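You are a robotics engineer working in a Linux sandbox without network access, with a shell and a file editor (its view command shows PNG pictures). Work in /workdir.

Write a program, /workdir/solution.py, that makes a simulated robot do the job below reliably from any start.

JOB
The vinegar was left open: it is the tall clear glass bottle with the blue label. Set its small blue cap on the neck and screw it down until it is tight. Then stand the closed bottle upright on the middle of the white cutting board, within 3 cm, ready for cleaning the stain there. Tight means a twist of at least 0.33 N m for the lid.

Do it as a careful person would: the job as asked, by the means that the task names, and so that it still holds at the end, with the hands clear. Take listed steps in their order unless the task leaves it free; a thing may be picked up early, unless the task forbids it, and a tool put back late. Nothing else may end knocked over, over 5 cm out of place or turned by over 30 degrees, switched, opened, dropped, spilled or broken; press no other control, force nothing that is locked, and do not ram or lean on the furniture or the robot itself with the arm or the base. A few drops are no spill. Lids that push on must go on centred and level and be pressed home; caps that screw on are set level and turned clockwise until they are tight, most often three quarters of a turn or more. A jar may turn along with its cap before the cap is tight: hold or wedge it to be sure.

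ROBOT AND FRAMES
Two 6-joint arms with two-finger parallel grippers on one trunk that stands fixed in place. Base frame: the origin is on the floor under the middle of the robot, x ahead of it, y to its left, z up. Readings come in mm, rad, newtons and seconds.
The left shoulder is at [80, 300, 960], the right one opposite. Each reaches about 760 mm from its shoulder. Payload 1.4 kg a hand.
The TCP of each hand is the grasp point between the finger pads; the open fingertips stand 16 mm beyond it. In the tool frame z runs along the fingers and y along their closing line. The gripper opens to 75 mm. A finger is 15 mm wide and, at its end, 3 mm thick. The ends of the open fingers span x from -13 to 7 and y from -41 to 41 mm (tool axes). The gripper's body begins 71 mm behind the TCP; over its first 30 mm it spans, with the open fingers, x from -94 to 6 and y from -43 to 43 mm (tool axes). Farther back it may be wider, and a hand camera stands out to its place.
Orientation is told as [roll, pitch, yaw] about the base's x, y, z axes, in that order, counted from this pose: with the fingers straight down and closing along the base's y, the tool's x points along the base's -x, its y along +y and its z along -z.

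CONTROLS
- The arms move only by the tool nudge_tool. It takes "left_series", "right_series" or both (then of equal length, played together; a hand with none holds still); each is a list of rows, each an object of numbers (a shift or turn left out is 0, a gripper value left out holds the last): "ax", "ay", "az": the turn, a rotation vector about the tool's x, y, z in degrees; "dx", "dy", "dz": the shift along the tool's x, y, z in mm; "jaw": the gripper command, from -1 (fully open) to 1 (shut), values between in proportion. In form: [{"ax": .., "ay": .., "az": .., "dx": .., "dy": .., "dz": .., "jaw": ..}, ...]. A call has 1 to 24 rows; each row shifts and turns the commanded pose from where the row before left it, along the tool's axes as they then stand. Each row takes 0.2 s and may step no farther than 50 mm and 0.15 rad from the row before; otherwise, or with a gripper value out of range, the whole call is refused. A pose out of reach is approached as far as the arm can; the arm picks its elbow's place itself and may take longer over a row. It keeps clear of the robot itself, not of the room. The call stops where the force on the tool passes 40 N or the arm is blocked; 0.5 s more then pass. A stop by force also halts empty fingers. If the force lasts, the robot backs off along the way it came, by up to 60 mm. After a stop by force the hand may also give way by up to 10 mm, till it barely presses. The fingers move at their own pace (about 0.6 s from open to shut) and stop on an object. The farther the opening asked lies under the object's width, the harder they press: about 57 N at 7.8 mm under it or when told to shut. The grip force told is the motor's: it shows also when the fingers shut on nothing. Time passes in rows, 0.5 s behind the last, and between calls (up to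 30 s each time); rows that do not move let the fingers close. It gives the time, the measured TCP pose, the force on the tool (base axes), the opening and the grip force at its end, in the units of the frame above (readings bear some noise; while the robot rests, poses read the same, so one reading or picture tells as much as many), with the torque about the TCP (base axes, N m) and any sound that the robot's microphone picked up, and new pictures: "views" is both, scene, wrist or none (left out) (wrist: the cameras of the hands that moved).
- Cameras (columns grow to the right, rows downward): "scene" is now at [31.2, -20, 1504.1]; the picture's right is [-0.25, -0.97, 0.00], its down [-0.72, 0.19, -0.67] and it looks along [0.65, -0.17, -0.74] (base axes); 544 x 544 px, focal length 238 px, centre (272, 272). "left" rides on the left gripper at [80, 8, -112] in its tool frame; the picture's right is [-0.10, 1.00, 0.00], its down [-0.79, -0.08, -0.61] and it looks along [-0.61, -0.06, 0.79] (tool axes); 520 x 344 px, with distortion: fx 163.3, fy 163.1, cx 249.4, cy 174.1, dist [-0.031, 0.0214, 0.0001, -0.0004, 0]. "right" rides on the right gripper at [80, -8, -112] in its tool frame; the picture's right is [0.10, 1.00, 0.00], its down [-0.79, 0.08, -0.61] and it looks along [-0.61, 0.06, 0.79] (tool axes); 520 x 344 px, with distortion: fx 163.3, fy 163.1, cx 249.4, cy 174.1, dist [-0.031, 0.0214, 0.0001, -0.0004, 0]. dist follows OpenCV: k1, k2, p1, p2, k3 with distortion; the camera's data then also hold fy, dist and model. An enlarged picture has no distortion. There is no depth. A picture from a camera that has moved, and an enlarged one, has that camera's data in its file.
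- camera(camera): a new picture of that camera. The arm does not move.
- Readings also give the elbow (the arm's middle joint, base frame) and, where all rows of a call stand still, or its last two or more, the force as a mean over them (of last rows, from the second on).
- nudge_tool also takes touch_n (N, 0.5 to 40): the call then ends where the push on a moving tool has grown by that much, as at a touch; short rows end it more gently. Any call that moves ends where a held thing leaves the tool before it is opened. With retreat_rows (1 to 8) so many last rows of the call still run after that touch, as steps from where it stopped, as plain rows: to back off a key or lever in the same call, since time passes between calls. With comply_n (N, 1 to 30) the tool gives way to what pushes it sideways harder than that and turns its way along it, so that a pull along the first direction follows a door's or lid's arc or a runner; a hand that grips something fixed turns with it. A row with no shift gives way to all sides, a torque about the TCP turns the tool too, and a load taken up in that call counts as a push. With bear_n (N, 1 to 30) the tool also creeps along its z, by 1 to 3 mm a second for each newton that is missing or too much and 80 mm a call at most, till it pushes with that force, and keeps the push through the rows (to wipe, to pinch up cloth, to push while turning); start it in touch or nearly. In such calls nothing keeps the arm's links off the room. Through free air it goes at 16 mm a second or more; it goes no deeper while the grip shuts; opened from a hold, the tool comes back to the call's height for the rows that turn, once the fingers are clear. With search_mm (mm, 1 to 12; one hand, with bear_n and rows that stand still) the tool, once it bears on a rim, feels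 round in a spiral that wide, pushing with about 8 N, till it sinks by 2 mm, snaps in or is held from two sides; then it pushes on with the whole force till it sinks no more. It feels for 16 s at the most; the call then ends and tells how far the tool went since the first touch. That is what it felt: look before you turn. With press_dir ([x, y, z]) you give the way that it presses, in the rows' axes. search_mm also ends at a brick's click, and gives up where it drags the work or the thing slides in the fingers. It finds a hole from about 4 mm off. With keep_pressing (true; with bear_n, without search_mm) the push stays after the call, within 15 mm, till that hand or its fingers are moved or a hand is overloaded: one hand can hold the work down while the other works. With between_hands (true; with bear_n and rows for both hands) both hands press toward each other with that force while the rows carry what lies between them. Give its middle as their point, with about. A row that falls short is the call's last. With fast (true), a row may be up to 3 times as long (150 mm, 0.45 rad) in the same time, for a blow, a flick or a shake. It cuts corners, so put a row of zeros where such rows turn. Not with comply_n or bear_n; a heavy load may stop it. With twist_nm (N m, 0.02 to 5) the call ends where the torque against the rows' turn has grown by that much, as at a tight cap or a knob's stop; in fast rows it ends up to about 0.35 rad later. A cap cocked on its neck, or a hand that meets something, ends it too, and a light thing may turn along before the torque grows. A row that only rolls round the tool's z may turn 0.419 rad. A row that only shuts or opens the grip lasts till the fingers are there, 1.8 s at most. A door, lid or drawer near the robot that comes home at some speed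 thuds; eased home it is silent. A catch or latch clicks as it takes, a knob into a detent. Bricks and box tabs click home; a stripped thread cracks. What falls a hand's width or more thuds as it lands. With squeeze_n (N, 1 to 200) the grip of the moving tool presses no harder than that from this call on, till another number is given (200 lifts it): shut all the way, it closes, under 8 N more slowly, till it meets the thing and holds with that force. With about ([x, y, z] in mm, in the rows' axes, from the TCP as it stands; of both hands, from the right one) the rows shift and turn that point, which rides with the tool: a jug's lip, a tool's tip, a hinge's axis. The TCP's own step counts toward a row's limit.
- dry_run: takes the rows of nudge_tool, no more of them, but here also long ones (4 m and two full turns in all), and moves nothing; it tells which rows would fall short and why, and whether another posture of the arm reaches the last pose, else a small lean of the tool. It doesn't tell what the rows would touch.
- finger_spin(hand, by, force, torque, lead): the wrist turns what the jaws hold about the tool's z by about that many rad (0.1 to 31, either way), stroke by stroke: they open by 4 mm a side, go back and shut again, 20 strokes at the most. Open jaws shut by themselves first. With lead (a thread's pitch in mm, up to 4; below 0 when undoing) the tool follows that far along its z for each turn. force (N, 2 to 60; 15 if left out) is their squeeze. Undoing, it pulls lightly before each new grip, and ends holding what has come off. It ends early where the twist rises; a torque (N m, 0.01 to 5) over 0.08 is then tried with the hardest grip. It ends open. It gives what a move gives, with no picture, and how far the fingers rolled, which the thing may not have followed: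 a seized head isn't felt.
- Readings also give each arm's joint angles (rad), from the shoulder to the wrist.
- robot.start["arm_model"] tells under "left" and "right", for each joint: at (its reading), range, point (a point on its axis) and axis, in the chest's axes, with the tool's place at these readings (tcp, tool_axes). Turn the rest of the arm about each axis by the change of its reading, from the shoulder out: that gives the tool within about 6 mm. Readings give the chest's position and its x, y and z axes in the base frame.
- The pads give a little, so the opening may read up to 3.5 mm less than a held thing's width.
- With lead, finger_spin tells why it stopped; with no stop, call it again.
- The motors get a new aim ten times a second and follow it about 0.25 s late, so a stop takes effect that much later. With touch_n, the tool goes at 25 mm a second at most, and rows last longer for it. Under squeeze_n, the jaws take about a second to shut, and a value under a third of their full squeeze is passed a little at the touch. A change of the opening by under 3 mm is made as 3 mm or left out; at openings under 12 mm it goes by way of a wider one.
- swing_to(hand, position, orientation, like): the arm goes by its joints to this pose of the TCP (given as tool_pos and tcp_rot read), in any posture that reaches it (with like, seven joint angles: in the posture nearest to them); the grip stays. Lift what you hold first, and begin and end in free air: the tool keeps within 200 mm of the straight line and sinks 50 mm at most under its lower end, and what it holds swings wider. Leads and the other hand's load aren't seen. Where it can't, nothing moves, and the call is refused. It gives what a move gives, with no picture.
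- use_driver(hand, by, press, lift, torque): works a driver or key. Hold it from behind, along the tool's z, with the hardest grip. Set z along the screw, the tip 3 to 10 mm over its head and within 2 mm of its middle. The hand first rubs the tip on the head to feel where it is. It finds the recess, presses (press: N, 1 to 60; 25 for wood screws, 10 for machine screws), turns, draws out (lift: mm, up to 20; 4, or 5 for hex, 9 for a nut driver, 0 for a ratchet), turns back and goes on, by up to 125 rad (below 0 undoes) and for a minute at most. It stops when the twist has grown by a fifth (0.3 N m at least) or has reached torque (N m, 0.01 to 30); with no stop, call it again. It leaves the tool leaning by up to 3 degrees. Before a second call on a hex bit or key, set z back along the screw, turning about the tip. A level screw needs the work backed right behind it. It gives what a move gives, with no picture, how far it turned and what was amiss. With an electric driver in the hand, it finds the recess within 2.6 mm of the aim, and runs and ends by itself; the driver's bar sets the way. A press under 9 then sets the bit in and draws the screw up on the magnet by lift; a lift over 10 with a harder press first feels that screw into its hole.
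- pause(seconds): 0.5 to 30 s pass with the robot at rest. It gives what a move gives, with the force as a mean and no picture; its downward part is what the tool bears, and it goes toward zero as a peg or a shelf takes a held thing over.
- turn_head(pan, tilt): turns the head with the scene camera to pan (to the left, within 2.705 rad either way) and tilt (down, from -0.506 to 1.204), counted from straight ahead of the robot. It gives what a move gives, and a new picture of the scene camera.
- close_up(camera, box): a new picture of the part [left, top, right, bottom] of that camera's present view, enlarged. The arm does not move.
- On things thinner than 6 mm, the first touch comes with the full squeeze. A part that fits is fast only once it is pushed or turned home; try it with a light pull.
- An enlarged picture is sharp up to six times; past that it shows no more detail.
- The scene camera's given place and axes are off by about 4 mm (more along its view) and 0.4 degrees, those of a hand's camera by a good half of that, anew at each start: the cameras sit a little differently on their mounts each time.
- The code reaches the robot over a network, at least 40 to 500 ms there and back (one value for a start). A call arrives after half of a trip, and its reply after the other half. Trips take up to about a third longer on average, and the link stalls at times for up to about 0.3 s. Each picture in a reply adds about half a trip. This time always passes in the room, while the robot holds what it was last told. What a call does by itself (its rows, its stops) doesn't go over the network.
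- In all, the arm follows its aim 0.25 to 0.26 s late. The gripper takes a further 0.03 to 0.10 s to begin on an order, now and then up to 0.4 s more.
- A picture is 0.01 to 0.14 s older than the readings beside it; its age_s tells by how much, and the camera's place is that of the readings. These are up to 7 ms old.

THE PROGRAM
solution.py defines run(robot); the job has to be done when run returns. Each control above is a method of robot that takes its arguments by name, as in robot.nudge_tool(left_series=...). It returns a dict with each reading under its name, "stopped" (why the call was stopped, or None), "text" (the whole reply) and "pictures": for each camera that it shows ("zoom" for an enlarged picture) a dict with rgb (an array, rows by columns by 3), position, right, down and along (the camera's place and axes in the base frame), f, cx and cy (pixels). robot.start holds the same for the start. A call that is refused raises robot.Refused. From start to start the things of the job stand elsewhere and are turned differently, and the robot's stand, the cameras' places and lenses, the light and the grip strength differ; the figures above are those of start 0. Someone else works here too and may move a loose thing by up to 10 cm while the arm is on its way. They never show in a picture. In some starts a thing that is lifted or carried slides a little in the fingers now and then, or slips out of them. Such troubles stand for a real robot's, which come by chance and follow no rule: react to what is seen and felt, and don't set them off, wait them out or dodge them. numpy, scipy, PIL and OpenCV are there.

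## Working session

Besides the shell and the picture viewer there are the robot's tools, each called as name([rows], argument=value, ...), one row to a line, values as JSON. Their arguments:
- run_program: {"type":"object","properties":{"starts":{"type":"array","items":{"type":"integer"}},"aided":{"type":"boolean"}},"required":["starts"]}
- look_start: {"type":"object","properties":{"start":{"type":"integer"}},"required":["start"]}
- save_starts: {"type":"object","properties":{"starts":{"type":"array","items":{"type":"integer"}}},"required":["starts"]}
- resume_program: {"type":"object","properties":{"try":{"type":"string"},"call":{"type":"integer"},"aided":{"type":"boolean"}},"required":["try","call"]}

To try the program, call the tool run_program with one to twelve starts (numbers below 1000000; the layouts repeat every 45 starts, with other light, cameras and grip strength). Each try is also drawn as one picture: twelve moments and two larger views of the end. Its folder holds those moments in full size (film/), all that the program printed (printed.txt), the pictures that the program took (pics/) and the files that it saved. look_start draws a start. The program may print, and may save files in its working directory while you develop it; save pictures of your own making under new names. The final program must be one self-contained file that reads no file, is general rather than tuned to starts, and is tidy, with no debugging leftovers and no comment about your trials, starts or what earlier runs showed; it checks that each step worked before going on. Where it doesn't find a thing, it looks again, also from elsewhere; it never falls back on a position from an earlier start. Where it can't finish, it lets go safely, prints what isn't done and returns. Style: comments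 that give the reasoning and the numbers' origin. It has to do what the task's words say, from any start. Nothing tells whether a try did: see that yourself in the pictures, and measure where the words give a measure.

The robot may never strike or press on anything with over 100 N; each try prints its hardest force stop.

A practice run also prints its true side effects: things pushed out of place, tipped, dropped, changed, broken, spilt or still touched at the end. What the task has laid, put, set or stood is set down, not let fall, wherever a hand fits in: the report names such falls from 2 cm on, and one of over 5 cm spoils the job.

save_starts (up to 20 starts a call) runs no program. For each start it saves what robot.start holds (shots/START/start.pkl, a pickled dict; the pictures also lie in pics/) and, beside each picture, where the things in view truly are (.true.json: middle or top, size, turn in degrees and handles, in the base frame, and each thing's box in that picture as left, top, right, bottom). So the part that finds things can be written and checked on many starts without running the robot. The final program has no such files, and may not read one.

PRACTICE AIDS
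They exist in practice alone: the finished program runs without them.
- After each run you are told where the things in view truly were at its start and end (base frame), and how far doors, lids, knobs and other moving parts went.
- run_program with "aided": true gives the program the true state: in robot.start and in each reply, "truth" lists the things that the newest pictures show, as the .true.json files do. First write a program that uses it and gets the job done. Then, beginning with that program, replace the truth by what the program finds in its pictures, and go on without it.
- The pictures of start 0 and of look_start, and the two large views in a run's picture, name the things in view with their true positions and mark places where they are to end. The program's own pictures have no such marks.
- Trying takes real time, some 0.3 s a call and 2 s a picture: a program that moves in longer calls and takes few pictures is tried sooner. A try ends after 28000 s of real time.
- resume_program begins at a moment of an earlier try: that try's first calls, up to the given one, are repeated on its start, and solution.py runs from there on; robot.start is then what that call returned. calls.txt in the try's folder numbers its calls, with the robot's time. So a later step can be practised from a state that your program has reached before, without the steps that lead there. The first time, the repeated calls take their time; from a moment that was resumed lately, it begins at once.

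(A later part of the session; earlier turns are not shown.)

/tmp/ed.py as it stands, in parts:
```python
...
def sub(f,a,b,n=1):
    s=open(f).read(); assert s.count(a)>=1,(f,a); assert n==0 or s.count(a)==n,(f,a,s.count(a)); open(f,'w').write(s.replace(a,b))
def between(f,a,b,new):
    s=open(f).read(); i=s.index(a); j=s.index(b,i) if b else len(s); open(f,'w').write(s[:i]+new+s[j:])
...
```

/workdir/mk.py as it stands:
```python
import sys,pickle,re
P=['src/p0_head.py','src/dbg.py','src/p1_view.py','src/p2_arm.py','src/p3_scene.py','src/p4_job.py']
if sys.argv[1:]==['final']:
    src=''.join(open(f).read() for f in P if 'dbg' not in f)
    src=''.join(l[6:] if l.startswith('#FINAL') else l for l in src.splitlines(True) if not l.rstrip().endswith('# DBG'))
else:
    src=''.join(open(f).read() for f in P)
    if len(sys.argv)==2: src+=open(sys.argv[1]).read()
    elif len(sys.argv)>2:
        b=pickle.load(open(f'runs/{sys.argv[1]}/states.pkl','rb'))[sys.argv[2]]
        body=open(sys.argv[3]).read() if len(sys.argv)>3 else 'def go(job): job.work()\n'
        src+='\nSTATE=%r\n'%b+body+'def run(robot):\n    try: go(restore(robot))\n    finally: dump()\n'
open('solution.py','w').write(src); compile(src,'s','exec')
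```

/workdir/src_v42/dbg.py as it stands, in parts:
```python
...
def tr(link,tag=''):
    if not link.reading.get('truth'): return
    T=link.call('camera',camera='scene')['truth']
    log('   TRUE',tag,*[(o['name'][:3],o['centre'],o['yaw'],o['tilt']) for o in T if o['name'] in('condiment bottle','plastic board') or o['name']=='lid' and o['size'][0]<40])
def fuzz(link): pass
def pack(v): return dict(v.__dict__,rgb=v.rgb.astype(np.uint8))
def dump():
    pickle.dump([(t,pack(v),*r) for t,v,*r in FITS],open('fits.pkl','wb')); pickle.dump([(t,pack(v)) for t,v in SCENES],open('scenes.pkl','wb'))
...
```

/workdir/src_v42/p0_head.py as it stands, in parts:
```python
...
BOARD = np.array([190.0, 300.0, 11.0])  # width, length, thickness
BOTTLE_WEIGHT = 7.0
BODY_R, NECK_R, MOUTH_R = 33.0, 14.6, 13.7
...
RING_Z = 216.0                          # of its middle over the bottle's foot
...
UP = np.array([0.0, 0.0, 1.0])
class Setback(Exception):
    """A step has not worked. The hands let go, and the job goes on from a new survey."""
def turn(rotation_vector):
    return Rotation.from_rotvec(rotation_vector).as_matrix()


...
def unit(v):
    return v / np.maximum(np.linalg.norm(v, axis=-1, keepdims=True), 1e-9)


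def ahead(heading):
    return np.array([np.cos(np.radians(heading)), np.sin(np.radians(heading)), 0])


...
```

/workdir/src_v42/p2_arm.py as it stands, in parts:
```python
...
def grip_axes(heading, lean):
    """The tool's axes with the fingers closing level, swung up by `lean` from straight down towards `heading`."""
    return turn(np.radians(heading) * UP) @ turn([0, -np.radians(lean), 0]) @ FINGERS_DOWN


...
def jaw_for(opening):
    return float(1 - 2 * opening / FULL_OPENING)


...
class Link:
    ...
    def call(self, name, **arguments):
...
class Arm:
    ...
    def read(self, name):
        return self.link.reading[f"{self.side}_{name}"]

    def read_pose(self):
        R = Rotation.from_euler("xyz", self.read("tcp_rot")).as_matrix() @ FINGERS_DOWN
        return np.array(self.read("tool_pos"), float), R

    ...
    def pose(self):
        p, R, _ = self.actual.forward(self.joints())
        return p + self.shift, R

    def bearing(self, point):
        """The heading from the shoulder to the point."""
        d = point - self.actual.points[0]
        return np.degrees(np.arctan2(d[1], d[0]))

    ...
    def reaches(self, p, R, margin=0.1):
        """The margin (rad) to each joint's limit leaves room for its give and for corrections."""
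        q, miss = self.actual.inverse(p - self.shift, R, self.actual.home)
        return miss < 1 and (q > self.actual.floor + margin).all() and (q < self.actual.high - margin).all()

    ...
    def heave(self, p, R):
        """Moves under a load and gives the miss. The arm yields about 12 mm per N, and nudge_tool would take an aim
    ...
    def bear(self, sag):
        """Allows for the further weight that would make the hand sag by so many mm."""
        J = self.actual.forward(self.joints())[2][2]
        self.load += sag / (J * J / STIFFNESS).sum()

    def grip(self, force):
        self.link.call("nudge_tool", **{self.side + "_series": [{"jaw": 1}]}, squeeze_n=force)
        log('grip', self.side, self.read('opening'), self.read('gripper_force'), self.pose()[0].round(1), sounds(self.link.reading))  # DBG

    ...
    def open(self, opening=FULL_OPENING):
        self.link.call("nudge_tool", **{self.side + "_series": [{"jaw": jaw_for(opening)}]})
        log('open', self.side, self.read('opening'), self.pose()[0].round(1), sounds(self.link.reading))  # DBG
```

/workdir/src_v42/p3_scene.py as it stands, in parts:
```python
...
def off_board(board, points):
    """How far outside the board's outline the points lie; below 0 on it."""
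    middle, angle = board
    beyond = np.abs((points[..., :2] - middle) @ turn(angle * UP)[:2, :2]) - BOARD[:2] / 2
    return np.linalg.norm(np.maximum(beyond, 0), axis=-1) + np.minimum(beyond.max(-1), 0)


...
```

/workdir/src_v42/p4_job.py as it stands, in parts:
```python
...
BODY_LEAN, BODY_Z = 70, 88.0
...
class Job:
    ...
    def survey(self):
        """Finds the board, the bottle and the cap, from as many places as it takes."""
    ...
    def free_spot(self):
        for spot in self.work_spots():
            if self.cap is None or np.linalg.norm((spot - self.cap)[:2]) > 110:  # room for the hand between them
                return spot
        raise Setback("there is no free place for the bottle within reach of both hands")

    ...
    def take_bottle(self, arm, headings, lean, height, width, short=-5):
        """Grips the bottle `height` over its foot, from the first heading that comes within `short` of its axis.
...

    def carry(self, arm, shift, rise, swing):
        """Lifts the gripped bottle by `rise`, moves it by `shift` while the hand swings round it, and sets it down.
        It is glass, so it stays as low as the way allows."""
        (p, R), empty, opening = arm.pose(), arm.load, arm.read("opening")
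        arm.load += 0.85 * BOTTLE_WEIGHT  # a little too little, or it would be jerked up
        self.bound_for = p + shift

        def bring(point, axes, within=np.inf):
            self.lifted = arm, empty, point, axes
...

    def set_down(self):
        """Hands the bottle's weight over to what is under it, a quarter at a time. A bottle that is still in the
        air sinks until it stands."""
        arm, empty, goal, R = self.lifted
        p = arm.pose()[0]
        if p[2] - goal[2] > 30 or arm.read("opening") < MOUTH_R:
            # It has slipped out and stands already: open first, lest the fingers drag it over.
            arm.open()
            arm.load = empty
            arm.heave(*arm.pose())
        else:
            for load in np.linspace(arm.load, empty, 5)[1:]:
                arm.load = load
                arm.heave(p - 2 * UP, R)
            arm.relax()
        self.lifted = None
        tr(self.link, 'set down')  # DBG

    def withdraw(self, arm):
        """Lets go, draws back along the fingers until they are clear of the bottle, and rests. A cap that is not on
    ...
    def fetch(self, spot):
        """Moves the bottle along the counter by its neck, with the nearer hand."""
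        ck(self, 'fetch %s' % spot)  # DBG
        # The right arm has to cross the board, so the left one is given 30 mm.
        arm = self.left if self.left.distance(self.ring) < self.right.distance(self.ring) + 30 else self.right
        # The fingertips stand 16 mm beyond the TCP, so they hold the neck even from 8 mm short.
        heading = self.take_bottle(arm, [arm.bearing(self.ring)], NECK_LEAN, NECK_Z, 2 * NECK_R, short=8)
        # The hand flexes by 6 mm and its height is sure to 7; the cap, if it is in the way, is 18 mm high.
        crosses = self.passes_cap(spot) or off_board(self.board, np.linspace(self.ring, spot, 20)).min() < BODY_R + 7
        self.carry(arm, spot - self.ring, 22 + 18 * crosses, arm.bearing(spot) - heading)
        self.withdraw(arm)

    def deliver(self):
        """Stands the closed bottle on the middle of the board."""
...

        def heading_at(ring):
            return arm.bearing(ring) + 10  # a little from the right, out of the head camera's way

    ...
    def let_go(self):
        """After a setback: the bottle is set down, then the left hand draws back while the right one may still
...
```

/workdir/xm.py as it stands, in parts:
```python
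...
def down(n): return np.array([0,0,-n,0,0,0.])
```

```bash
cd /workdir && cat > /tmp/e50.py <<'EOF'
exec(open('/tmp/ed.py').read())
between(J, "    def carry(self, arm, shift", "    def set_down(self):", '''    def carry(self, arm, rise, *legs):
        """Lifts the gripped bottle by `rise`, takes it along the legs and sets it down. A leg ends at a shift from
        where the bottle stood and a swing of the hand round it. It is glass, so it stays as low as the way allows."""
        (p, R), empty, opening = arm.pose(), arm.load, arm.read("opening")
        arm.load += 0.85 * BOTTLE_WEIGHT  # a little too little, or it would be jerked up
        self.bound_for = p + legs[-1][0]

        def bring(point, axes, within=np.inf):
            self.lifted = arm, empty, point, axes
            for _ in range(8):
                sag = -arm.heave(point, axes)[2]
                fake(self, arm)  # DBG
                # In a slip the grip goes slack, the hand springs up by 80 mm and the fingers close on a narrower part.
                if arm.read("gripper_force") < 10 or sag < -30 or abs(arm.read("opening") - opening) > 6:
                    raise Setback("the bottle slipped from the fingers")
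                if within < np.inf:
                    arm.bear(0.6 * np.clip(sag, -15, 15))
                if abs(sag) < within:
                    return
            raise Setback("the bottle does not follow the hand")

        bring(p + 15 * UP, R, within=5)
        bring(p + rise * UP, R, within=5)
        tr(self.link, 'lifted')  # DBG
        stage = np.zeros(3)
        for shift, swing in legs:
            start, end = stage, np.r_[shift[:2], swing]
            steps = int(np.linalg.norm((end - start) / [35, 35, 15])) + 1  # short ones keep the height right
            for stage in np.linspace(start, end, steps + 1)[1:]:
                axes = turn(np.radians(stage[2]) * UP) @ R
                bring(p + np.r_[stage[:2], rise], axes, within=7)
            tr(self.link, 'carried')  # DBG
        for height in np.linspace(p[2] + rise - self.bound_for[2], -4, 4)[1:]:
            bring(self.bound_for + height * UP, axes)
        tr(self.link, 'lowered')  # DBG
        self.set_down()

    def carry_on(self):
        """After a slip, the fingers mostly close on the bottle again, higher up. Astride the board's edge it would
        topple when they open, so from there it is carried on with that grip."""
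        if self.lifted is None:
            return
        arm, empty = self.lifted[:2]
        self.link.call("pause", seconds=1)  # for the fingers to close and the hand to come to rest
        p = arm.pose()[0]
        log('  carry on?', p, arm.read("opening"), off_board(self.board, p))  # DBG
        tr(self.link, 'caught')  # DBG
        # The bottle's axis may be 20 mm from the TCP by now.
        if arm.read("opening") > MOUTH_R and (FUZZ.get('edge') or -20 < off_board(self.board, p) < BODY_R + 20):  # DBG
#FINAL        if arm.read("opening") > MOUTH_R and -20 < off_board(self.board, p) < BODY_R + 20:
            arm.load = empty
            self.carry(arm, BOARD[2] + 20, ((self.bound_for - p) * [1, 1, 0], 0))

''')
sub(J, "self.carry(arm, spot - self.ring, 22 + 18 * crosses, arm.bearing(spot) - heading)", "self.carry(arm, 22 + 18 * crosses, (spot - self.ring, arm.bearing(spot) - heading))")
between(J, "        def heading_at(ring):", "        self.withdraw(arm)\n\n    # ---- the cap", '''        def reaches(ring, heading, spare):
            return arm.reaches(ring + (BODY_Z - RING_Z) * UP + spare * ahead(heading), grip_axes(heading, BODY_LEAN))

        if not reaches(goal, arm.bearing(goal), -12):
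            raise Setback("the middle of the board is out of reach")
        if not reaches(self.ring, arm.bearing(self.ring), 15):
            return self.fetch(self.free_spot())
        # Should it slip with its foot half over the board, the bottle tips away from the board. So the hand swings
        # round before that brink, until a finger stands on that side.
        way = np.linspace(self.ring, goal, 50)
        brink, astride = [way[(off_board(self.board, way) < gap).argmax()] for gap in (BODY_R + 10, BODY_R / 2)]
        outward = unit(off_board(self.board, astride + np.eye(3)) - off_board(self.board, astride))
        headings = sorted(range(-30, 50, 5), key=lambda h: (max(ahead(h) @ outward, 0), abs(h - arm.bearing(brink))))
        guarding = next((h for h in headings if reaches(brink, h, -10) and reaches(goal, h, 10)), arm.bearing(goal))
        guarding = FUZZ.get('heading', guarding); log('  guarding', guarding, outward, brink)  # DBG
        swing = guarding - self.take_bottle(arm, [arm.bearing(self.ring)], BODY_LEAN, BODY_Z, 2 * BODY_R)
        self.carry(arm, goal[2] - self.ring[2] + 24, (brink - self.ring, swing), (goal - self.ring, swing))
''')
sub('src/dbg.py', "def fuzz(link): pass\n", "def fuzz(link): pass\ndef fake(job,arm): pass\n")
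EOF
python3 /tmp/e50.py && cat > sl1.py <<'EOF'

def fake(job, arm):
    """imitated slip with the bottle's axis FUZZ['d'] outside the board's edge"""
    if 'd' not in FUZZ or arm is not job.right: return
    _, _, point, axes = job.lifted
    if off_board(job.board, point) > 44 or point[2] < 965: return
    if abs(np.degrees(np.arctan2(axes[1, 2], axes[0, 2])) - FUZZ['at']) > 3: return
    d = FUZZ.pop('d')
    way = np.linspace(point, np.r_[job.bound_for[:2], point[2]], 200)
    q = way[np.abs(off_board(job.board, way) - d).argmin()]
    job.lifted = job.lifted[:2] + (q, axes)
    arm.heave(q, axes)
    tr(job.link, 'before fake d=%d' % d)
    r = job.link.call('nudge_tool', right_series=[{'jaw': jaw_for(69)}, {'jaw': 1}])
    log('FAKE', r['stopped'], r['time_s'], arm.pose()[0], arm.read('opening'), arm.read('gripper_force'))
    if r['stopped']: arm.aim = arm.read_pose()
    raise Setback('FAKE slip')
_take = Job.take_bottle
_log = log
def log(*a):
    if a and a[0] == '  guarding': FUZZ['at'] = a[1]
    _log(*a)
def back(job, spot):
    arm = job.right
    h = job.take_bottle(arm, [arm.bearing(job.ring)], BODY_LEAN, BODY_Z, 2 * BODY_R)
    job.carry(arm, 24, (spot - job.ring, arm.bearing(spot) - h)); job.withdraw(arm)
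def go(job):
    home = job.ring.copy()
    for d, h in TRIALS:
        FUZZ['d'] = d; FUZZ.pop('heading', 0)
        if h is not None: FUZZ['heading'] = h
        log('TRIAL', d, h)
        try: job.deliver()
        except Setback as s:
            log('SETBACK', s); job.let_go()
        FUZZ.pop('d', 0)
        job.survey()
        for _ in range(3):
            if np.linalg.norm((job.ring - home)[:2]) < 25: break
            try: back(job, home)
            except Setback as s:
                log('SETBACK back', s); job.let_go()
            job.survey()
EOF
(cat sl1.py; echo "TRIALS=[(18,None),(8,None),(27,None),(0,None),(18,45)]") > /tmp/x.py && python3 mk.py 040_start4501 132 /tmp/x.py
```

```text
(no output)
```

resume_program(try="040_start4501", call=132, aided=true)

```text
start 4501: the program crashed; ended at 724 s after 456 calls; force stops 0; side effects: vinegar bottle/cap on the floor; vinegar bottle broken; spilled 359 ml or g; something was spilt; picture: runs/045_start4501/film.png
truly, at the start (base frame, mm): condiment bottle middle [546.0, 32.0, 966.0], turned -79.0 degrees; board top [588.0, -198.0, 861.0], turned -101.0 degrees; lid middle [570.0, 180.0, 859.0], turned -90.0 degrees; plastic board middle [588.0, -198.0, 855.0], turned -101.0 degrees; top drawer unit drawer middle [773.0, -340.0, 726.0], slid to 0.0 (shut 0.0, open 663.0)
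truly, at the end (base frame, mm): condiment bottle middle [8183.0, -30055.0, -59916.0], turned 113.0 degrees; board top [588.0, -198.0, 861.0], turned -101.0 degrees
truly, parts that move: top drawer unit drawer slides from 0 (shut) to 663 (open) mm: 0 at the start, 0 to 0 on the way, 0 at the end; kettle switch turns from 0 (shut) to 14 (open) degrees: 0 at the start, 0 to 0 on the way, 0 at the end; right pot cupboard door turns from 0 (shut) to 108 (open) degrees: 0 at the start, 0 to 0 on the way, 0 at the end; second drawer unit drawer slides from 0 (shut) to 663 (open) mm: 0 at the start, 0 to 0 on the way, 0 at the end
Setback while letting go: the bottle slipped from the fingers.
Setback while letting go: the bottle slipped from the fingers.
Setback while letting go: stopped (right hand): the held thing left the tool; the commanded pose is now the measured one.
Traceback (most recent call last):
  File "solution.py", line 1489, in run
    try: go(restore(robot))
         ~~^^^^^^^^^^^^^^^^
  File "solution.py", line 1480, in go
    job.survey()
    ~~~~~~~~~~^^
  File "solution.py", line 933, in survey
    raise Setback(f"the {'board' if board is None else 'bottle' if ring is None else 'cap'} is not to be seen")
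<run_path>.Setback: the bottle is not to be seen
```

```bash
cd /workdir && grep -n "TRIAL\|guarding\|FAKE\|TRUE before\|TRUE caught\|carry on\|TRUE set down\|SETBACK\|^stopped\|TRUE survey" runs/045_start4501/log.txt | sed "s/('lid'.*//" | cut -c1-200
```

```text
1:TRIAL 18 None
3:  guarding -15 [0.21 0.98 0.  ] [ 554.64    3.08 1067.35]
25:   TRUE before fake d=18 ('con', [557.0, -20.0, 997.0], -130.0, 1) 
26:FAKE None 218.4 [563.59 -21.52 983.26] 64.8 51.6
27:SETBACK FAKE slip
28:  carry on? [563.59 -21.52 983.26] 64.8 18.63926708607039
29:   TRUE caught ('con', [555.0, -16.0, 978.0], -130.0, 0) 
50:   TRUE set down ('con', [591.0, -197.0, 978.0], -130.0, 0) 
61:   TRUE survey ('con', [592.0, -196.0, 977.0], -130.0, 0)
95:   TRUE set down ('con', [542.0, 37.0, 967.0], -107.0, 0) 
104:   TRUE survey ('con', [542.0, 37.0, 966.0], -107.0, 0) 
105:TRIAL 8 None
107:  guarding -15 [0.21 0.98 0.  ] [ 552.01    5.71 1067.35]
129:   TRUE before fake d=8 ('con', [556.0, -29.0, 1005.0], -156.0, 1) 
130:FAKE None 333.0 [ 573.75  -35.83 1035.47] 39.6 51.9
131:SETBACK FAKE slip
132:  carry on? [ 573.24  -34.92 1035.67] 39.6 7.537628277860421
133:   TRUE caught ('con', [558.0, -27.0, 978.0], -158.0, 1) 
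135:SETBACK in let_go the bottle slipped from the fingers
136:  carry on? [ 573.03  -35.48 1051.62] 28.1 6.946399567528232
137:   TRUE caught ('con', [555.0, -21.0, 978.0], -160.0, 6) 
157:   TRUE set down ('con', [579.0, -185.0, 979.0], -160.0, 6) 
168:   TRUE survey ('con', [584.0, -173.0, 977.0], -159.0, 0)
201:   TRUE set down ('con', [544.0, 35.0, 966.0], -138.0, 0) 
210:   TRUE survey ('con', [544.0, 35.0, 966.0], -138.0, 0) 
211:TRIAL 27 None
213:  guarding -15 [0.21 0.98 0.  ] [ 552.01    5.71 1067.35]
236:   TRUE before fake d=27 ('con', [557.0, -20.0, 1005.0], 173.0, 1) 
237:FAKE None 450.4 [ 570.76  -16.26 1049.68] 28.8 51.9
238:SETBACK FAKE slip
239:  carry on? [ 570.63  -16.67 1049.76] 28.6 24.847201522482948
240:   TRUE caught ('con', [556.0, -8.0, 968.0], 179.0, 5) 
261:   TRUE set down ('con', [584.0, -184.0, 979.0], 178.0, 6) 
272:   TRUE survey ('con', [586.0, -172.0, 977.0], 178.0, 0)
306:   TRUE set down ('con', [543.0, 36.0, 967.0], -161.0, 0) 
315:   TRUE survey ('con', [543.0, 36.0, 966.0], -161.0, 0) 
316:TRIAL 0 None
318:  guarding -15 [0.21 0.98 0.  ] [ 552.01    4.39 1067.35]
340:   TRUE before fake d=0 ('con', [559.0, -37.0, 1005.0], 150.0, 1) 
341:FAKE None 566.1 [ 575.2   -42.54 1036.8 ] 38.9 45.0
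342:SETBACK FAKE slip
343:  carry on? [ 575.1   -42.53 1037.19] 38.6 0.47522781519438695
344:   TRUE caught ('con', [560.0, -34.0, 978.0], 142.0, 1) 
346:SETBACK in let_go the bottle slipped from the fingers
347:  carry on? [ 574.24  -45.57 1053.5 ] 28.1 -2.6709031311696663
348:   TRUE caught ('con', [555.0, -31.0, 979.0], 141.0, 6) 
369:   TRUE set down ('con', [580.0, -182.0, 979.0], 141.0, 6) 
380:   TRUE survey ('con', [584.0, -170.0, 977.0], 141.0, 0)
413:   TRUE set down ('con', [544.0, 35.0, 967.0], 162.0, 0) 
422:   TRUE survey ('con', [544.0, 35.0, 966.0], 162.0, 0) 
423:TRIAL 18 45
425:  guarding 45 [0.21 0.98 0.  ] [ 553.32    5.27 1067.35]
445:   TRUE before fake d=18 ('con', [554.0, -24.0, 994.0], 173.0, 1) 
446:FAKE None 681.3 [ 571.82   -6.98 1013.7 ] 54.7 50.9
447:SETBACK FAKE slip
448:  carry on? [ 571.82   -6.98 1013.8 ] 54.7 34.56915585702984
449:   TRUE caught ('con', [571.0, 0.0, 972.0], -176.0, 17) 
471:stopped (right hand): the held thing left the tool; the commanded pose is now the measured one
472:SETBACK in let_go stopped (right hand): the held thing left the tool; the commanded pose is now the measured one
473:  carry on? [ 573.54   -3.03 1048.29] 0.0 38.789486094036334
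474:   TRUE caught ('con', [8183.0, -30055.0, -59916.0], 113.0, 44) ('pla', [588.0, -198.0, 855.0], -101.0, 0)
477:   TRUE set down ('con', [8183.0, -30055.0, -59916.0], 113.0, 44) ('pla', [588.0, -198.0, 855.0], -101.0, 0)
```

```bash
cd /workdir && python3 - <<'EOF'
s=open('sl1.py').read()
s=s.replace("""    r = job.link.call('nudge_tool', right_series=[{'jaw': jaw_for(69)}, {'jaw': 1}])
""","""    v = arm.aim[1].T @ unit(way[-1] - way[0]) * FUZZ['go'] / 3
    v = dict(zip(('dx', 'dy', 'dz'), map(float, v)))
    r = job.link.call('nudge_tool', right_series=[{'jaw': jaw_for(68)}, v, v, dict(v, jaw=1), {}, {}])
    arm.aim = arm.aim[0] + unit(way[-1] - way[0]) * FUZZ['go'], arm.aim[1]
""").replace("for d, h in TRIALS:","for d, h, FUZZ['go'] in TRIALS:")
open('sl1.py','w').write(s)
EOF
cat > sv.sh <<'EOF'
grep "TRIAL\|guarding\|^FAKE\|TRUE before\|TRUE caught\|carry on\|TRUE set down\|^SETBACK [^F]\|TRUE survey" runs/$1/log.txt | sed "s/('pla'.*//; s/('con', //; s/('lid', //; s/\.0\([],]\)/\1/g" | cut -c1-150 | awk '/TRUE survey/{n++; if(n%2==0) next} {print}'
EOF
chmod +x sv.sh; (cat sl1.py; echo "TRIALS=[(18,None,0),(28,None,0),(10,None,30),(36,None,30),(22,None,20),(2,None,0)]") > /tmp/x.py && python3 mk.py 040_start4505 186 /tmp/x.py
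```

```text
(no output)
```

resume_program(try="040_start4505", call=186, aided=true)

```text
start 4505: the program ran to its end; ended at 935 s after 618 calls; force stops 0; side effects: none; picture: runs/046_start4505/film.png
truly, at the start (base frame, mm): condiment bottle middle [666.0, 70.0, 966.0], turned -1.0 degrees; board top [682.0, -170.0, 861.0], turned -96.0 degrees; lid middle [670.0, 180.0, 859.0], turned -90.0 degrees; plastic board middle [682.0, -170.0, 855.0], turned -96.0 degrees
truly, at the end (base frame, mm): condiment bottle middle [631.0, 51.0, 966.0], turned -160.0 degrees; board top [682.0, -170.0, 861.0], turned -96.0 degrees
truly, parts that move: kettle switch turns from 0 (shut) to 14 (open) degrees: 0 at the start, 0 to 0 on the way, 0 at the end; right pot cupboard door turns from 0 (shut) to 108 (open) degrees: 0 at the start, 0 to 0 on the way, 0 at the end; top drawer unit drawer slides from 0 (shut) to 663 (open) mm: 0 at the start, 0 to 0 on the way, 0 at the end
```

```bash
cd /workdir && ./sv.sh 046_start4505
```

```text
TRIAL 18 None
  guarding -10 [0.1  0.99 0.  ] [ 625.66   23.2  1067.35]
   TRUE before fake d=18 [641, -1, 1002], -48, 0) [641, -1, 1113], -49, 0) 
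FAKE None 278.0 [ 644.57   -3.26 1046.55] 28.1 52.3
  carry on? [ 644.46   -3.36 1046.55] 27.9 18.356176595607252
   TRUE caught [643, 14, 968], -45, 6) [641, 3, 1079], -46, 6) 
   TRUE set down [683, -155, 979], -46, 7) [680, -168, 1090], -47, 7) 
   TRUE survey [686, -141, 977], -46, 0)
   TRUE set down [629, 55, 966], -28, 0) [629, 55, 1078], -29, 0) 
TRIAL 28 None
  guarding -10 [0.1  0.99 0.  ] [ 629.61   21.88 1067.35]
   TRUE before fake d=28 [637, 22, 989], -69, 1) [638, 24, 1100], -71, 1) 
FAKE None 389.9 [ 647.23    1.84 1051.79] 28.1 51.7
  carry on? [ 647.23    1.74 1051.79] 28.1 23.72308251425875
   TRUE caught [639, 19, 967], -72, 3) [639, 13, 1078], -74, 3) 
   TRUE set down [679, -152, 979], -75, 5) [678, -162, 1090], -76, 5) 
   TRUE survey [680, -143, 977], -76, 0)
   TRUE set down [639, 53, 968], -67, 5) [648, 56, 1079], -68, 5) 
TRIAL 10 None
  guarding -5 [0.1  0.99 0.  ] [ 629.85   21.1  1067.12]
   TRUE before fake d=10 [644, -2, 989], -103, 1) [645, -1, 1100], -104, 1) 
FAKE None 507.6 [ 658.49  -32.11 1066.91] 28.1 51.8
  carry on? [ 658.79  -32.82 1066.91] 27.9 -9.439473042304826
   TRUE caught [646, -11, 979], -103, 5) [648, -21, 1090], -104, 6) 
   TRUE set down [674, -155, 979], -106, 7) [673, -168, 1090], -107, 7) 
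   TRUE survey [675, -142, 977], -105, 0)
   TRUE set down [628, 54, 966], -87, 0) [628, 54, 1078], -88, 0) 
TRIAL 36 None
  guarding -10 [0.1  0.99 0.  ] [ 626.98   20.56 1067.35]
   TRUE before fake d=36 [635, 31, 991], -129, 1) [636, 32, 1102], -130, 1) 
FAKE None 619.5 [ 647.52   -6.83 1058.49] 27.5 52.0
  carry on? [ 647.52   -7.03 1058.59] 27.5 15.02709061738463
   TRUE caught [633, 16, 968], -127, 5) [632, 7, 1079], -128, 5) 
   TRUE set down [671, -150, 979], -129, 7) [670, -164, 1090], -130, 7) 
   TRUE survey [671, -134, 977], -128, 0)
   TRUE set down [627, 55, 967], -111, 0) [627, 55, 1078], -112, 0) 
TRIAL 22 None
  guarding -10 [0.1  0.99 0.  ] [ 626.98   21.88 1067.35]
   TRUE before fake d=22 [638, 15, 994], -152, 1) [640, 16, 1105], -153, 1) 
FAKE None 732.8 [ 650.3   -11.78 1062.41] 27.7 51.5
  carry on? [ 650.3   -11.98 1062.41] 27.7 10.399762457431251
   TRUE caught [637, 17, 969], -148, 7) [636, 3, 1079], -149, 7) 
   TRUE set down [673, -149, 980], -151, 8) [672, -165, 1090], -152, 8) 
   TRUE survey [673, -132, 977], -149, 0)
   TRUE set down [628, 54, 966], -132, 0) [628, 54, 1078], -133, 0) 
TRIAL 2 None
  guarding -10 [0.1  0.99 0.  ] [ 628.29   21.88 1067.35]
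   TRUE before fake d=2 [647, -13, 992], -174, 1) [648, -12, 1103], -175, 1) 
FAKE None 848.4 [ 652.15  -24.6  1068.02] 28.8 51.8
  carry on? [ 652.16  -24.8  1068.12] 28.8 -2.1598523610498432
   TRUE caught [643, -11, 978], -177, 2) [643, -15, 1089], -178, 2) 
   TRUE set down [675, -158, 979], -178, 5) [673, -167, 1090], -179, 5) 
   TRUE survey [677, -148, 977], -179, 0)
   TRUE set down [632, 51, 967], -160, 1) [633, 51, 1078], -161, 1) 
```

```bash
cd /workdir && python3 - <<'EOF'
import glob,re,numpy as np
rows=[]
for f in sorted(glob.glob('runs/0[23][0-9]_*/log.txt')):
    if f<'runs/029': continue
    L=open(f).read().split('\n'); last=None; base=None; out=[]
    for l in L:
        m=re.match(r'\d+ \d+s ([lr]) \[\s*(\S+?)\.?\s+(\S+?)\.?\s+(\S+?)\.?\s*\]',l)
        if m: last=(m[1],float(m[4]))
        m=re.match(r"\s+TRUE (took bottle|lifted|carried) \('con', \[(.*?), (.*?), (.*?)\]",l)
        if m and last:
            d=float(m[4])-last[1]
            if m[1]=='took bottle': base=d
            elif m[1]=='carried' and base is not None: rows.append((f[5:-8],last[0],round(d-base),float(m[4])))
for side in 'lr':
    r=[x for x in rows if x[1]==side]
    print(side,len(r),np.unique([x[2] for x in r],return_counts=True)); print(sorted(r,key=lambda x:x[2])[:6]); print(np.sort([x[3] for x in r]))
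EOF
python3 mk.py
```

```text
l 50 (array([-15, -12, -11, -10,  -9,  -8,  -7,  -6,  -5,  -4,  -3]), array([ 1,  4,  1,  4,  4,  7,  5,  6, 12,  5,  1]))
[('030_start8', 'l', -15, 974.0), ('029_start9', 'l', -12, 977.0), ('031_start26', 'l', -12, 975.0), ('032_start42', 'l', -12, 975.0), ('039_start61', 'l', -12, 978.0), ('035_start93', 'l', -11, 979.0)]
[ 974.  974.  975.  975.  975.  976.  977.  978.  978.  979.  979.  979.
  979.  979.  979.  980.  980.  980.  980.  980.  980.  981.  981.  981.
  981.  982.  982.  982.  982.  983.  983.  983.  983.  983.  983.  983.
  984.  984.  984.  984.  984.  984.  984.  985.  985.  986.  987.  988.
 1005. 1009.]
r 59 (array([-120, -117,  -14,  -10,   -8,   -7,   -6,   -5,   -4,   -3,   -2,
         -1,    0,    1,    3,    4]), array([ 1,  1,  1,  1,  2,  1,  1,  2,  4,  3,  9, 13, 12,  5,  1,  2]))
[('037_start47', 'r', -120, 993.0), ('036_start46', 'r', -117, 1003.0), ('031_start17', 'r', -14, 989.0), ('032_start42', 'r', -10, 992.0), ('030_start8', 'r', -8, 994.0), ('031_start20', 'r', -8, 991.0)]
[ 989.  991.  992.  992.  993.  994.  995.  995.  996.  997.  997.  997.
  997.  997.  998.  998.  998.  998.  998.  999.  999.  999.  999.  999.
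  999.  999.  999. 1000. 1000. 1000. 1000. 1000. 1000. 1000. 1000. 1000.
 1001. 1001. 1001. 1001. 1001. 1001. 1001. 1001. 1001. 1001. 1002. 1002.
 1002. 1002. 1002. 1002. 1002. 1002. 1003. 1003. 1003. 1004. 1004.]
```

run_program(starts=[4529,46,4503,4520], aided=true)

```text
start 4529: the program ran to its end; ended at 377 s after 274 calls; force stops 0; side effects: none; picture: runs/047_start4529/film.png
truly, at the start (base frame, mm): condiment bottle middle [692.0, 113.0, 966.0], turned 31.0 degrees; board top [601.0, -122.0, 861.0], turned -102.0 degrees; lid middle [620.0, 230.0, 859.0], turned -90.0 degrees; plastic board middle [601.0, -122.0, 855.0], turned -102.0 degrees
truly, at the end (base frame, mm): condiment bottle middle [608.0, -121.0, 977.0], turned -28.0 degrees; board top [601.0, -122.0, 861.0], turned -102.0 degrees
truly, parts that move: kettle switch turns from 0 (shut) to 14 (open) degrees: 0 at the start, 0 to 0 on the way, 0 at the end; top drawer unit drawer slides from 0 (shut) to 663 (open) mm: 0 at the start, 0 to 0 on the way, 0 at the end; right pot cupboard door turns from 0 (shut) to 108 (open) degrees: 0 at the start, 0 to 0 on the way, 0 at the end
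Setback: stopped (left hand): the held thing left the tool; the commanded pose is now the measured one.
Done: the bottle is closed tight and stands on the middle of the board.

start 46: the program ran to its end; ended at 267 s after 193 calls; force stops 0; side effects: none; picture: runs/047_start46/film.png
truly, at the start (base frame, mm): condiment bottle middle [546.0, 32.0, 966.0], turned -79.0 degrees; board top [588.0, -198.0, 861.0], turned -101.0 degrees; lid middle [570.0, 180.0, 859.0], turned -90.0 degrees; plastic board middle [588.0, -198.0, 855.0], turned -101.0 degrees; top drawer unit drawer middle [773.0, -340.0, 726.0], slid to 0.0 (shut 0.0, open 663.0)
truly, at the end (base frame, mm): condiment bottle middle [592.0, -187.0, 977.0], turned -125.0 degrees; board top [588.0, -198.0, 861.0], turned -101.0 degrees
truly, parts that move: top drawer unit drawer slides from 0 (shut) to 663 (open) mm: 0 at the start, 0 to 0 on the way, 0 at the end; kettle switch turns from 0 (shut) to 14 (open) degrees: 0 at the start, 0 to 0 on the way, 0 at the end; right pot cupboard door turns from 0 (shut) to 108 (open) degrees: 0 at the start, 0 to 0 on the way, 0 at the end; second drawer unit drawer slides from 0 (shut) to 663 (open) mm: 0 at the start, 0 to 0 on the way, 0 at the end
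Done: the bottle is closed tight and stands on the middle of the board.

start 4503: the program ran to its end; ended at 367 s after 271 calls; force stops 0; side effects: none; picture: runs/047_start4503/film.png
truly, at the start (base frame, mm): condiment bottle middle [718.0, 47.0, 966.0], turned -41.0 degrees; board top [678.0, -205.0, 861.0], turned -112.0 degrees; lid middle [670.0, 230.0, 859.0], turned -90.0 degrees; plastic board middle [678.0, -205.0, 855.0], turned -112.0 degrees
truly, at the end (base frame, mm): condiment bottle middle [678.0, -202.0, 977.0], turned -43.0 degrees; board top [678.0, -205.0, 861.0], turned -112.0 degrees
truly, parts that move: kettle switch turns from 0 (shut) to 14 (open) degrees: 0 at the start, 0 to 0 on the way, 0 at the end; right pot cupboard door turns from 0 (shut) to 108 (open) degrees: 0 at the start, 0 to 0 on the way, 0 at the end; top drawer unit drawer slides from 0 (shut) to 663 (open) mm: 0 at the start, 0 to 0 on the way, 0 at the end; second drawer unit drawer slides from 0 (shut) to 663 (open) mm: 0 at the start, 0 to 0 on the way, 0 at the end
Setback: the bottle slipped from the fingers.
Done: the bottle is closed tight and stands on the middle of the board.

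start 4520: the program ran to its end; ended at 280 s after 232 calls; force stops 0; side effects: none; picture: runs/047_start4520/film.png
truly, at the start (base frame, mm): condiment bottle middle [646.0, 63.0, 966.0], turned -67.0 degrees; board top [629.0, -232.0, 861.0], turned 90.0 degrees; lid middle [570.0, 180.0, 859.0], turned -90.0 degrees; plastic board middle [629.0, -232.0, 855.0], turned 90.0 degrees; top drawer unit drawer middle [773.0, -340.0, 726.0], slid to 0.0 (shut 0.0, open 663.0); left pot cupboard door middle [489.0, 409.0, 460.0], turned to 0.0 degrees (shut 0.0, open 108.0)
truly, at the end (base frame, mm): condiment bottle middle [634.0, -231.0, 977.0], turned -105.0 degrees; board top [629.0, -232.0, 861.0], turned 90.0 degrees
truly, parts that move: top drawer unit drawer slides from 0 (shut) to 663 (open) mm: 0 at the start, 0 to 0 on the way, 0 at the end; left pot cupboard door turns from 0 (shut) to 108 (open) degrees: 0 at the start, 0 to 0 on the way, 0 at the end; kettle switch turns from 0 (shut) to 14 (open) degrees: 0 at the start, 0 to 0 on the way, 0 at the end; right pot cupboard door turns from 0 (shut) to 108 (open) degrees: 0 at the start, 0 to 0 on the way, 0 at the end; second drawer unit drawer slides from 0 (shut) to 663 (open) mm: 0 at the start, 0 to 0 on the way, 0 at the end
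Done: the bottle is closed tight and stands on the middle of the board.
```

```bash
cd /workdir && for r in 4529 4503; do echo == $r; awk '/CK deliver/{n=NR} {L[NR]=$0} END{for(i=n;i<=NR;i++)print L[i]}' runs/047_start$r/log.txt | grep -v "fit\|score" | sed "s/('lid'.*//" | cut -c1-150 | sed -n '2p;9,36p'; done; python3 mk.py final; awk 'length>120' solution.py; grep -n "DBG\|FUZZ\|fake\|log(\|NOHEAD" solution.py; diff /tmp/final_v42.py solution.py
```

```text
== 4529
  guarding -15 [0.21 0.98 0.  ] [ 590.24   80.02 1066.67]
229 325s r [590.  96. 940.] h36 l70 e [-0.9  1.3  0.4] a [-0.1 -0.1  0.1] ld -0.3 Fz 0.1 Tz 0.04 o 63.6   
   TRUE took bottle ('con', [583.0, 89.0, 967.0], 23.0, 0) 
231 326s r [590.  95. 945.] h36 l69 e [  0.8  -0.9 -10. ] a [-0.4  0.4 -0.1] ld 5.6 Fz -12.3 Tz -0.06 o 63.6   
232 327s r [589.  95. 945.] h36 l69 e [-1.2 -1.1 -9.4] a [-0.7  1.2  0. ] ld 6.2 Fz -9.6 Tz 0.01 o 63.6   
233 328s r [589.  94. 947.] h36 l69 e [-0.7 -1.5 -7.9] a [-0.7  0.8 -0.1] ld 6.6 Fz -7.6 Tz 0.06 o 63.6   
234 329s r [590.  95. 951.] h36 l69 e [ 0.2 -0.7 -3.8] a [-0.4  0.4 -0.2] ld 7.0 Fz -10.2 Tz 0.06 o 63.6   
235 330s r [590.  95. 973.] h37 l70 e [ 0.7 -0.5 -2.1] a [-0.2  0.4  0.1] ld 7.2 Fz -10.7 Tz -0.06 o 63.6   
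   TRUE lifted ('con', [582.0, 89.0, 995.0], 24.0, 1) 
237 332s r [590.  93. 975.] h24 l70 e [-0.5  0.4  0.4] a [ 0.2  0.3 -0.1] ld 7.3 Fz -8.2 Tz 0.07 o 63.6   
238 333s r [589.  89. 966.] h11 l69 e [-1.1 -0.4 -9.3] a [-0.7  1.   0.2] ld 7.3 Fz -9.5 Tz 0.15 o 63.6   
239 334s r [593.  90. 977.] h11 l70 e [2.5 0.4 2. ] a [ 0.5 -0.4 -0.1] ld 7.8 Fz -11.5 Tz 0.01 o 63.6   
240 335s r [592.  86. 982.] h-2 l71 e [ 1.1 -0.1  7.2] a [ 1.  -0.6 -0. ] ld 7.7 Fz -6.0 Tz 0.09 o 63.6   
241 336s r [590.  87. 970.] h-2 l70 e [-0.3  0.6 -4.8] a [-0.3  0.4  0.2] ld 7.3 Fz -10.1 Tz 0.03 o 63.6   
242 337s r [588.  79. 955.] h-16 l69 e [ -3.   -3.2 -19.8] a [-1.8  1.7  0.2] ld 7.6 Fz -3.7 Tz 0.06 o 63.6 el 0.47 MISS 2 
243 338s r [589.  80. 966.] h-15 l70 e [-1.5 -2.7 -8.7] a [-0.8  0.4  0.3] ld 8.7 Fz -5.8 Tz 0.07 o 63.6 el 0.51 MISS 2 
244 339s r [591.  80. 963.] h-15 l70 e [ -0.1  -2.2 -11.5] a [-0.4  0.  -0.1] ld 9.3 Fz -5.4 Tz 0.02 o 63.6 el 0.50 MISS 2 
245 340s r [590.  81. 967.] h-16 l70 e [-0.7 -1.2 -8.3] a [-0.6  0.2 -0.2] ld 10.1 Fz -5.1 Tz 0.03 o 63.6 el 0.42 MISS 2 
246 341s r [592.  81. 979.] h-15 l71 e [ 1.5 -1.6  3.9] a [ 0.8 -1.5  0. ] ld 10.7 Fz -11.3 Tz 0.03 o 63.6 el 0.51 MISS 2 
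   TRUE carried ('con', [584.0, 77.0, 1012.0], -28.0, 3) 
248 343s r [598.  46. 991.] h-16 l72 e [ 3.5 -3.1 16.4] a [ 1.1 -2.8 -1.1] ld 10.4 Fz -8.1 Tz -0.09 o 63.6   
249 344s r [598.  50. 992.] h-16 l72 e [ 3.4  0.2 16.7] a [ 1.1 -2.2 -1.2] ld 9.4 Fz -9.2 Tz -0.08 o 63.6   
250 345s r [595.  48. 980.] h-16 l71 e [ 0.9 -1.9  5. ] a [-0.  -0.6 -0.4] ld 8.3 Fz -5.0 Tz -0.08 o 63.6   
251 346s r [599.  14. 977.] h-16 l70 e [ 1.4 -2.7  1.8] a [-0.1 -0.2 -0.5] ld 8.0 Fz -5.9 Tz -0.11 o 63.6   
252 347s r [600. -18. 976.] h-15 l70 e [-0.  -0.9  1.1] a [-0.1 -0.5 -0.2] ld 7.8 Fz -8.9 Tz 0.07 o 63.6   
253 349s r [605. -53. 977.] h-16 l70 e [ 1.4 -2.7  1.7] a [-0.2 -0.5 -0.3] ld 7.8 Fz -6.5 Tz 0.04 o 63.6   
254 350s r [607. -86. 976.] h-16 l70 e [ 0.5 -2.7  0.7] a [-0.2  0.1 -0.5] ld 7.6 Fz -6.9 Tz -0.03 o 63.6   
255 351s r [ 610. -119.  975.] h-15 l70 e [-0.4 -3.2  0.5] a [ 0.   0.1 -0.2] ld 7.6 Fz -6.5 Tz -0.08 o 63.6   
   TRUE carried ('con', [603.0, -124.0, 1001.0], -28.0, 0) ('pla', [601.0, -122.0, 855.0], -102.0, 0) 
== 4503
  guarding 30 [-0.73  0.69  0.  ] [ 631.43    5.63 1068.92]
235 327s r [615.  85. 939.] h35 l70 e [ 0.2 -0.2  0. ] a [ 0.  -0.  -0.2] ld 0.0 Fz -1.0 Tz 0.05 o 63.6   
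   TRUE took bottle ('con', [613.0, 84.0, 967.0], -38.0, 0) 
237 329s r [615.  83. 943.] h35 l69 e [  0.4  -2.4 -10.6] a [-0.4  1.3 -0.2] ld 6.0 Fz -11.8 Tz -0.02 o 63.6   
238 330s r [613.  84. 944.] h35 l69 e [ -1.9  -1.2 -10. ] a [-0.7  1.1 -0.2] ld 6.5 Fz -7.9 Tz 0.03 o 63.6   
239 331s r [615.  84. 951.] h35 l69 e [ 0.  -0.8 -2.7] a [-0.2  0.4 -0. ] ld 6.9 Fz -10.8 Tz -0.04 o 63.6   
240 332s r [615.  85. 972.] h35 l70 e [-0.3 -0.5 -1.6] a [ 0.   0.2 -0.1] ld 7.1 Fz -12.1 Tz 0.01 o 63.6   
   TRUE lifted ('con', [611.0, 86.0, 996.0], -38.0, 1) 
242 333s r [620.  58. 971.] h33 l70 e [-0.5 -1.6 -2.4] a [-0.1  0.3  0.2] ld 7.1 Fz -6.2 Tz -0.01 o 63.6   
243 334s r [626.  32. 971.] h32 l69 e [-0.2 -2.1 -2.4] a [-0.2  0.4  0.1] ld 7.2 Fz -6.1 Tz -0.02 o 63.6   
244 336s r [633.   6. 972.] h30 l69 e [ 0.3 -2.2 -1.7] a [-0.   0.5 -0.1] ld 7.4 Fz -4.6 Tz -0.06 o 63.6   
   TRUE carried ('con', [630.0, 9.0, 999.0], -43.0, 1) 
246 337s r [639. -24. 974.] h30 l70 e [-0.3 -1.4 -0.1] a [-0.   0.3 -0.3] ld 7.4 Fz -7.1 Tz -0.06 o 63.6   
247 338s r [646. -54. 973.] h30 l70 e [-0.4 -1.6 -0.5] a [ 0.3  0.1 -0.1] ld 7.5 Fz -6.4 Tz -0.01 o 63.6   
248 339s r [652. -85. 973.] h30 l70 e [-0.7 -2.2 -1. ] a [ 0.2  0.4 -0.2] ld 7.5 Fz -7.3 Tz -0.02 o 63.6   
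249 340s r [ 659. -115.  972.] h30 l69 e [-0.8 -1.9 -2.1] a [ 0.   0.6 -0.2] ld 7.5 Fz -7.7 Tz -0.04 o 63.6   
250 341s r [ 668. -146.  974.] h30 l70 e [ 1.2 -2.  -0.1] a [ 0.1  0.2 -0.5] ld 7.6 Fz -8.6 Tz -0.03 o 63.6   
251 342s r [ 675. -176.  971.] h30 l70 e [ 1.2 -1.8 -2.7] a [-0.1  0.1 -0.2] ld 7.6 Fz -10.2 Tz -0.05 o 63.6   
252 343s r [ 682. -207.  974.] h30 l70 e [ 1.2 -2.   0.1] a [-0.1 -0.3 -0.3] ld 7.8 Fz -7.6 Tz -0.05 o 63.6   
   TRUE carried ('con', [679.0, -206.0, 1005.0], -43.0, 1) ('pla', [678.0, -205.0, 855.0], -112.0, 0) 
254 344s r [ 680. -205.  963.] h30 l70 e [-0.2  0.  -1.2] a [ 0.1 -0.3  0.1] ld 7.8 Fz -4.5 Tz -0.01 o 63.6   
255 346s r [ 681. -205.  952.] h30 l70 e [ 0.2 -0.7 -3.3] a [-0.2  0.2 -0.1] ld 7.8 Fz -4.8 Tz 0.06 o 63.6   
256 346s r [ 681. -205.  946.] h30 l70 e [ 0.6 -0.3  0.5] a [ 0.2 -0.3  0.1] ld 7.8 Fz -4.3 Tz -0.03 o 63.6   
   TRUE lowered ('con', [678.0, -204.0, 978.0], -43.0, 1) ('pla', [678.0, -205.0, 855.0], -112.0, 0) 
258 348s r [ 682. -206.  946.] h30 l70 e [ 0.4 -0.9  1.8] a [ 0.  -0.3  0. ] ld 5.8 Fz -3.8 Tz -0.06 o 63.6   
259 349s r [ 681. -204.  945.] h30 l70 e [-0.3  0.8  0.8] a [0.1 0.1 0.2] ld 3.9 Fz 1.0 Tz -0.01 o 63.6   
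260 350s r [ 681. -206.  944.] h30 l70 e [-0.3 -0.6  0.1] a [-0.   0.1 -0. ] ld 1.9 Fz 1.0 Tz -0.07 o 63.6   
261 351s r [ 681. -205.  944.] h30 l70 e [-0.3 -0.4  0. ] a [-0.   0.1  0.1] ld 0.0 Fz 0.4 Tz -0.06 o 63.6   
262 353s r [ 681. -205.  944.] h30 l70 e [-0.1  0.1 -0.2] a [-0.  -0.   0.1] ld 0.0 Fz 0.2 Tz -0.01 o 63.6   
986,988c986,988
<     def carry(self, arm, shift, rise, swing):
<         """Lifts the gripped bottle by `rise`, moves it by `shift` while the hand swings round it, and sets it down.
<         It is glass, so it stays as low as the way allows."""
---
>     def carry(self, arm, rise, *legs):
>         """Lifts the gripped bottle by `rise`, takes it along the legs and sets it down. A leg ends at a shift from
>         where the bottle stood and a swing of the hand round it. It is glass, so it stays as low as the way allows."""
991c991
<         self.bound_for = p + shift
---
>         self.bound_for = p + legs[-1][0]
997,998c997,998
<                 # Rid of its load, the hand springs up by 80 mm, and the fingers close on the narrower part.
<                 if sag < -30 or abs(arm.read("opening") - opening) > 6:
---
>                 # In a slip the grip goes slack, the hand springs up by 80 mm and the fingers close on a narrower part.
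>                 if arm.read("gripper_force") < 10 or sag < -30 or abs(arm.read("opening") - opening) > 6:
1008,1013c1008,1016
<         steps = int(np.linalg.norm(shift[:2]) / 35) + 1  # short ones, so that the height is kept right
<         for share in np.arange(1, steps + 1) / steps:
<             axes = turn(np.radians(share * swing) * UP) @ R
<             bring(p + share * shift * [1, 1, 0] + rise * UP, axes, within=7)
<         for height in np.linspace(rise - shift[2], -4, 4)[1:]:
<             bring(p + shift + height * UP, axes)
---
>         stage = np.zeros(3)
>         for shift, swing in legs:
>             start, end = stage, np.r_[shift[:2], swing]
>             steps = int(np.linalg.norm((end - start) / [35, 35, 15])) + 1  # short ones keep the height right
>             for stage in np.linspace(start, end, steps + 1)[1:]:
>                 axes = turn(np.radians(stage[2]) * UP) @ R
>                 bring(p + np.r_[stage[:2], rise], axes, within=7)
>         for height in np.linspace(p[2] + rise - self.bound_for[2], -4, 4)[1:]:
>             bring(self.bound_for + height * UP, axes)
1022,1023c1025,1026
<         self.link.call("pause", seconds=0.5)  # for the hand to come to rest
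<         p, end = arm.pose()[0], self.bound_for
---
>         self.link.call("pause", seconds=1)  # for the fingers to close and the hand to come to rest
>         p = arm.pose()[0]
1027c1030
<             self.carry(arm, (end - p) * [1, 1, 0], BOARD[2] + 20, arm.bearing(end) - arm.bearing(p))
---
>             self.carry(arm, BOARD[2] + 20, ((self.bound_for - p) * [1, 1, 0], 0))
1069c1072
<         self.carry(arm, spot - self.ring, 22 + 18 * crosses, arm.bearing(spot) - heading)
---
>         self.carry(arm, 22 + 18 * crosses, (spot - self.ring, arm.bearing(spot) - heading))
1076,1080c1079
<         def heading_at(ring):
<             return arm.bearing(ring) + 10  # a little from the right, out of the head camera's way
< 
<         def reaches(ring, spare):
<             heading = heading_at(ring)
---
>         def reaches(ring, heading, spare):
1083c1082
<         if not reaches(goal, -12):
---
>         if not reaches(goal, arm.bearing(goal), -12):
1085c1084
<         if not reaches(self.ring, 15):
---
>         if not reaches(self.ring, arm.bearing(self.ring), 15):
1087,1089c1086,1094
<         headings = [heading_at(self.ring), arm.bearing(self.ring)]
<         heading = self.take_bottle(arm, headings, BODY_LEAN, BODY_Z, 2 * BODY_R)
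<         self.carry(arm, goal - self.ring, goal[2] - self.ring[2] + 24, heading_at(goal) - heading)
---
>         # Should it slip with its foot half over the board, the bottle tips away from the board. So the hand swings
>         # round before that brink, until a finger stands on that side.
>         way = np.linspace(self.ring, goal, 50)
>         brink, astride = [way[(off_board(self.board, way) < gap).argmax()] for gap in (BODY_R + 10, BODY_R / 2)]
>         outward = unit(off_board(self.board, astride + np.eye(3)) - off_board(self.board, astride))
>         headings = sorted(range(-30, 50, 5), key=lambda h: (max(ahead(h) @ outward, 0), abs(h - arm.bearing(brink))))
>         guarding = next((h for h in headings if reaches(brink, h, -10) and reaches(goal, h, 10)), arm.bearing(goal))
>         swing = guarding - self.take_bottle(arm, [arm.bearing(self.ring)], BODY_LEAN, BODY_Z, 2 * BODY_R)
>         self.carry(arm, goal[2] - self.ring[2] + 24, (brink - self.ring, swing), (goal - self.ring, swing))
```

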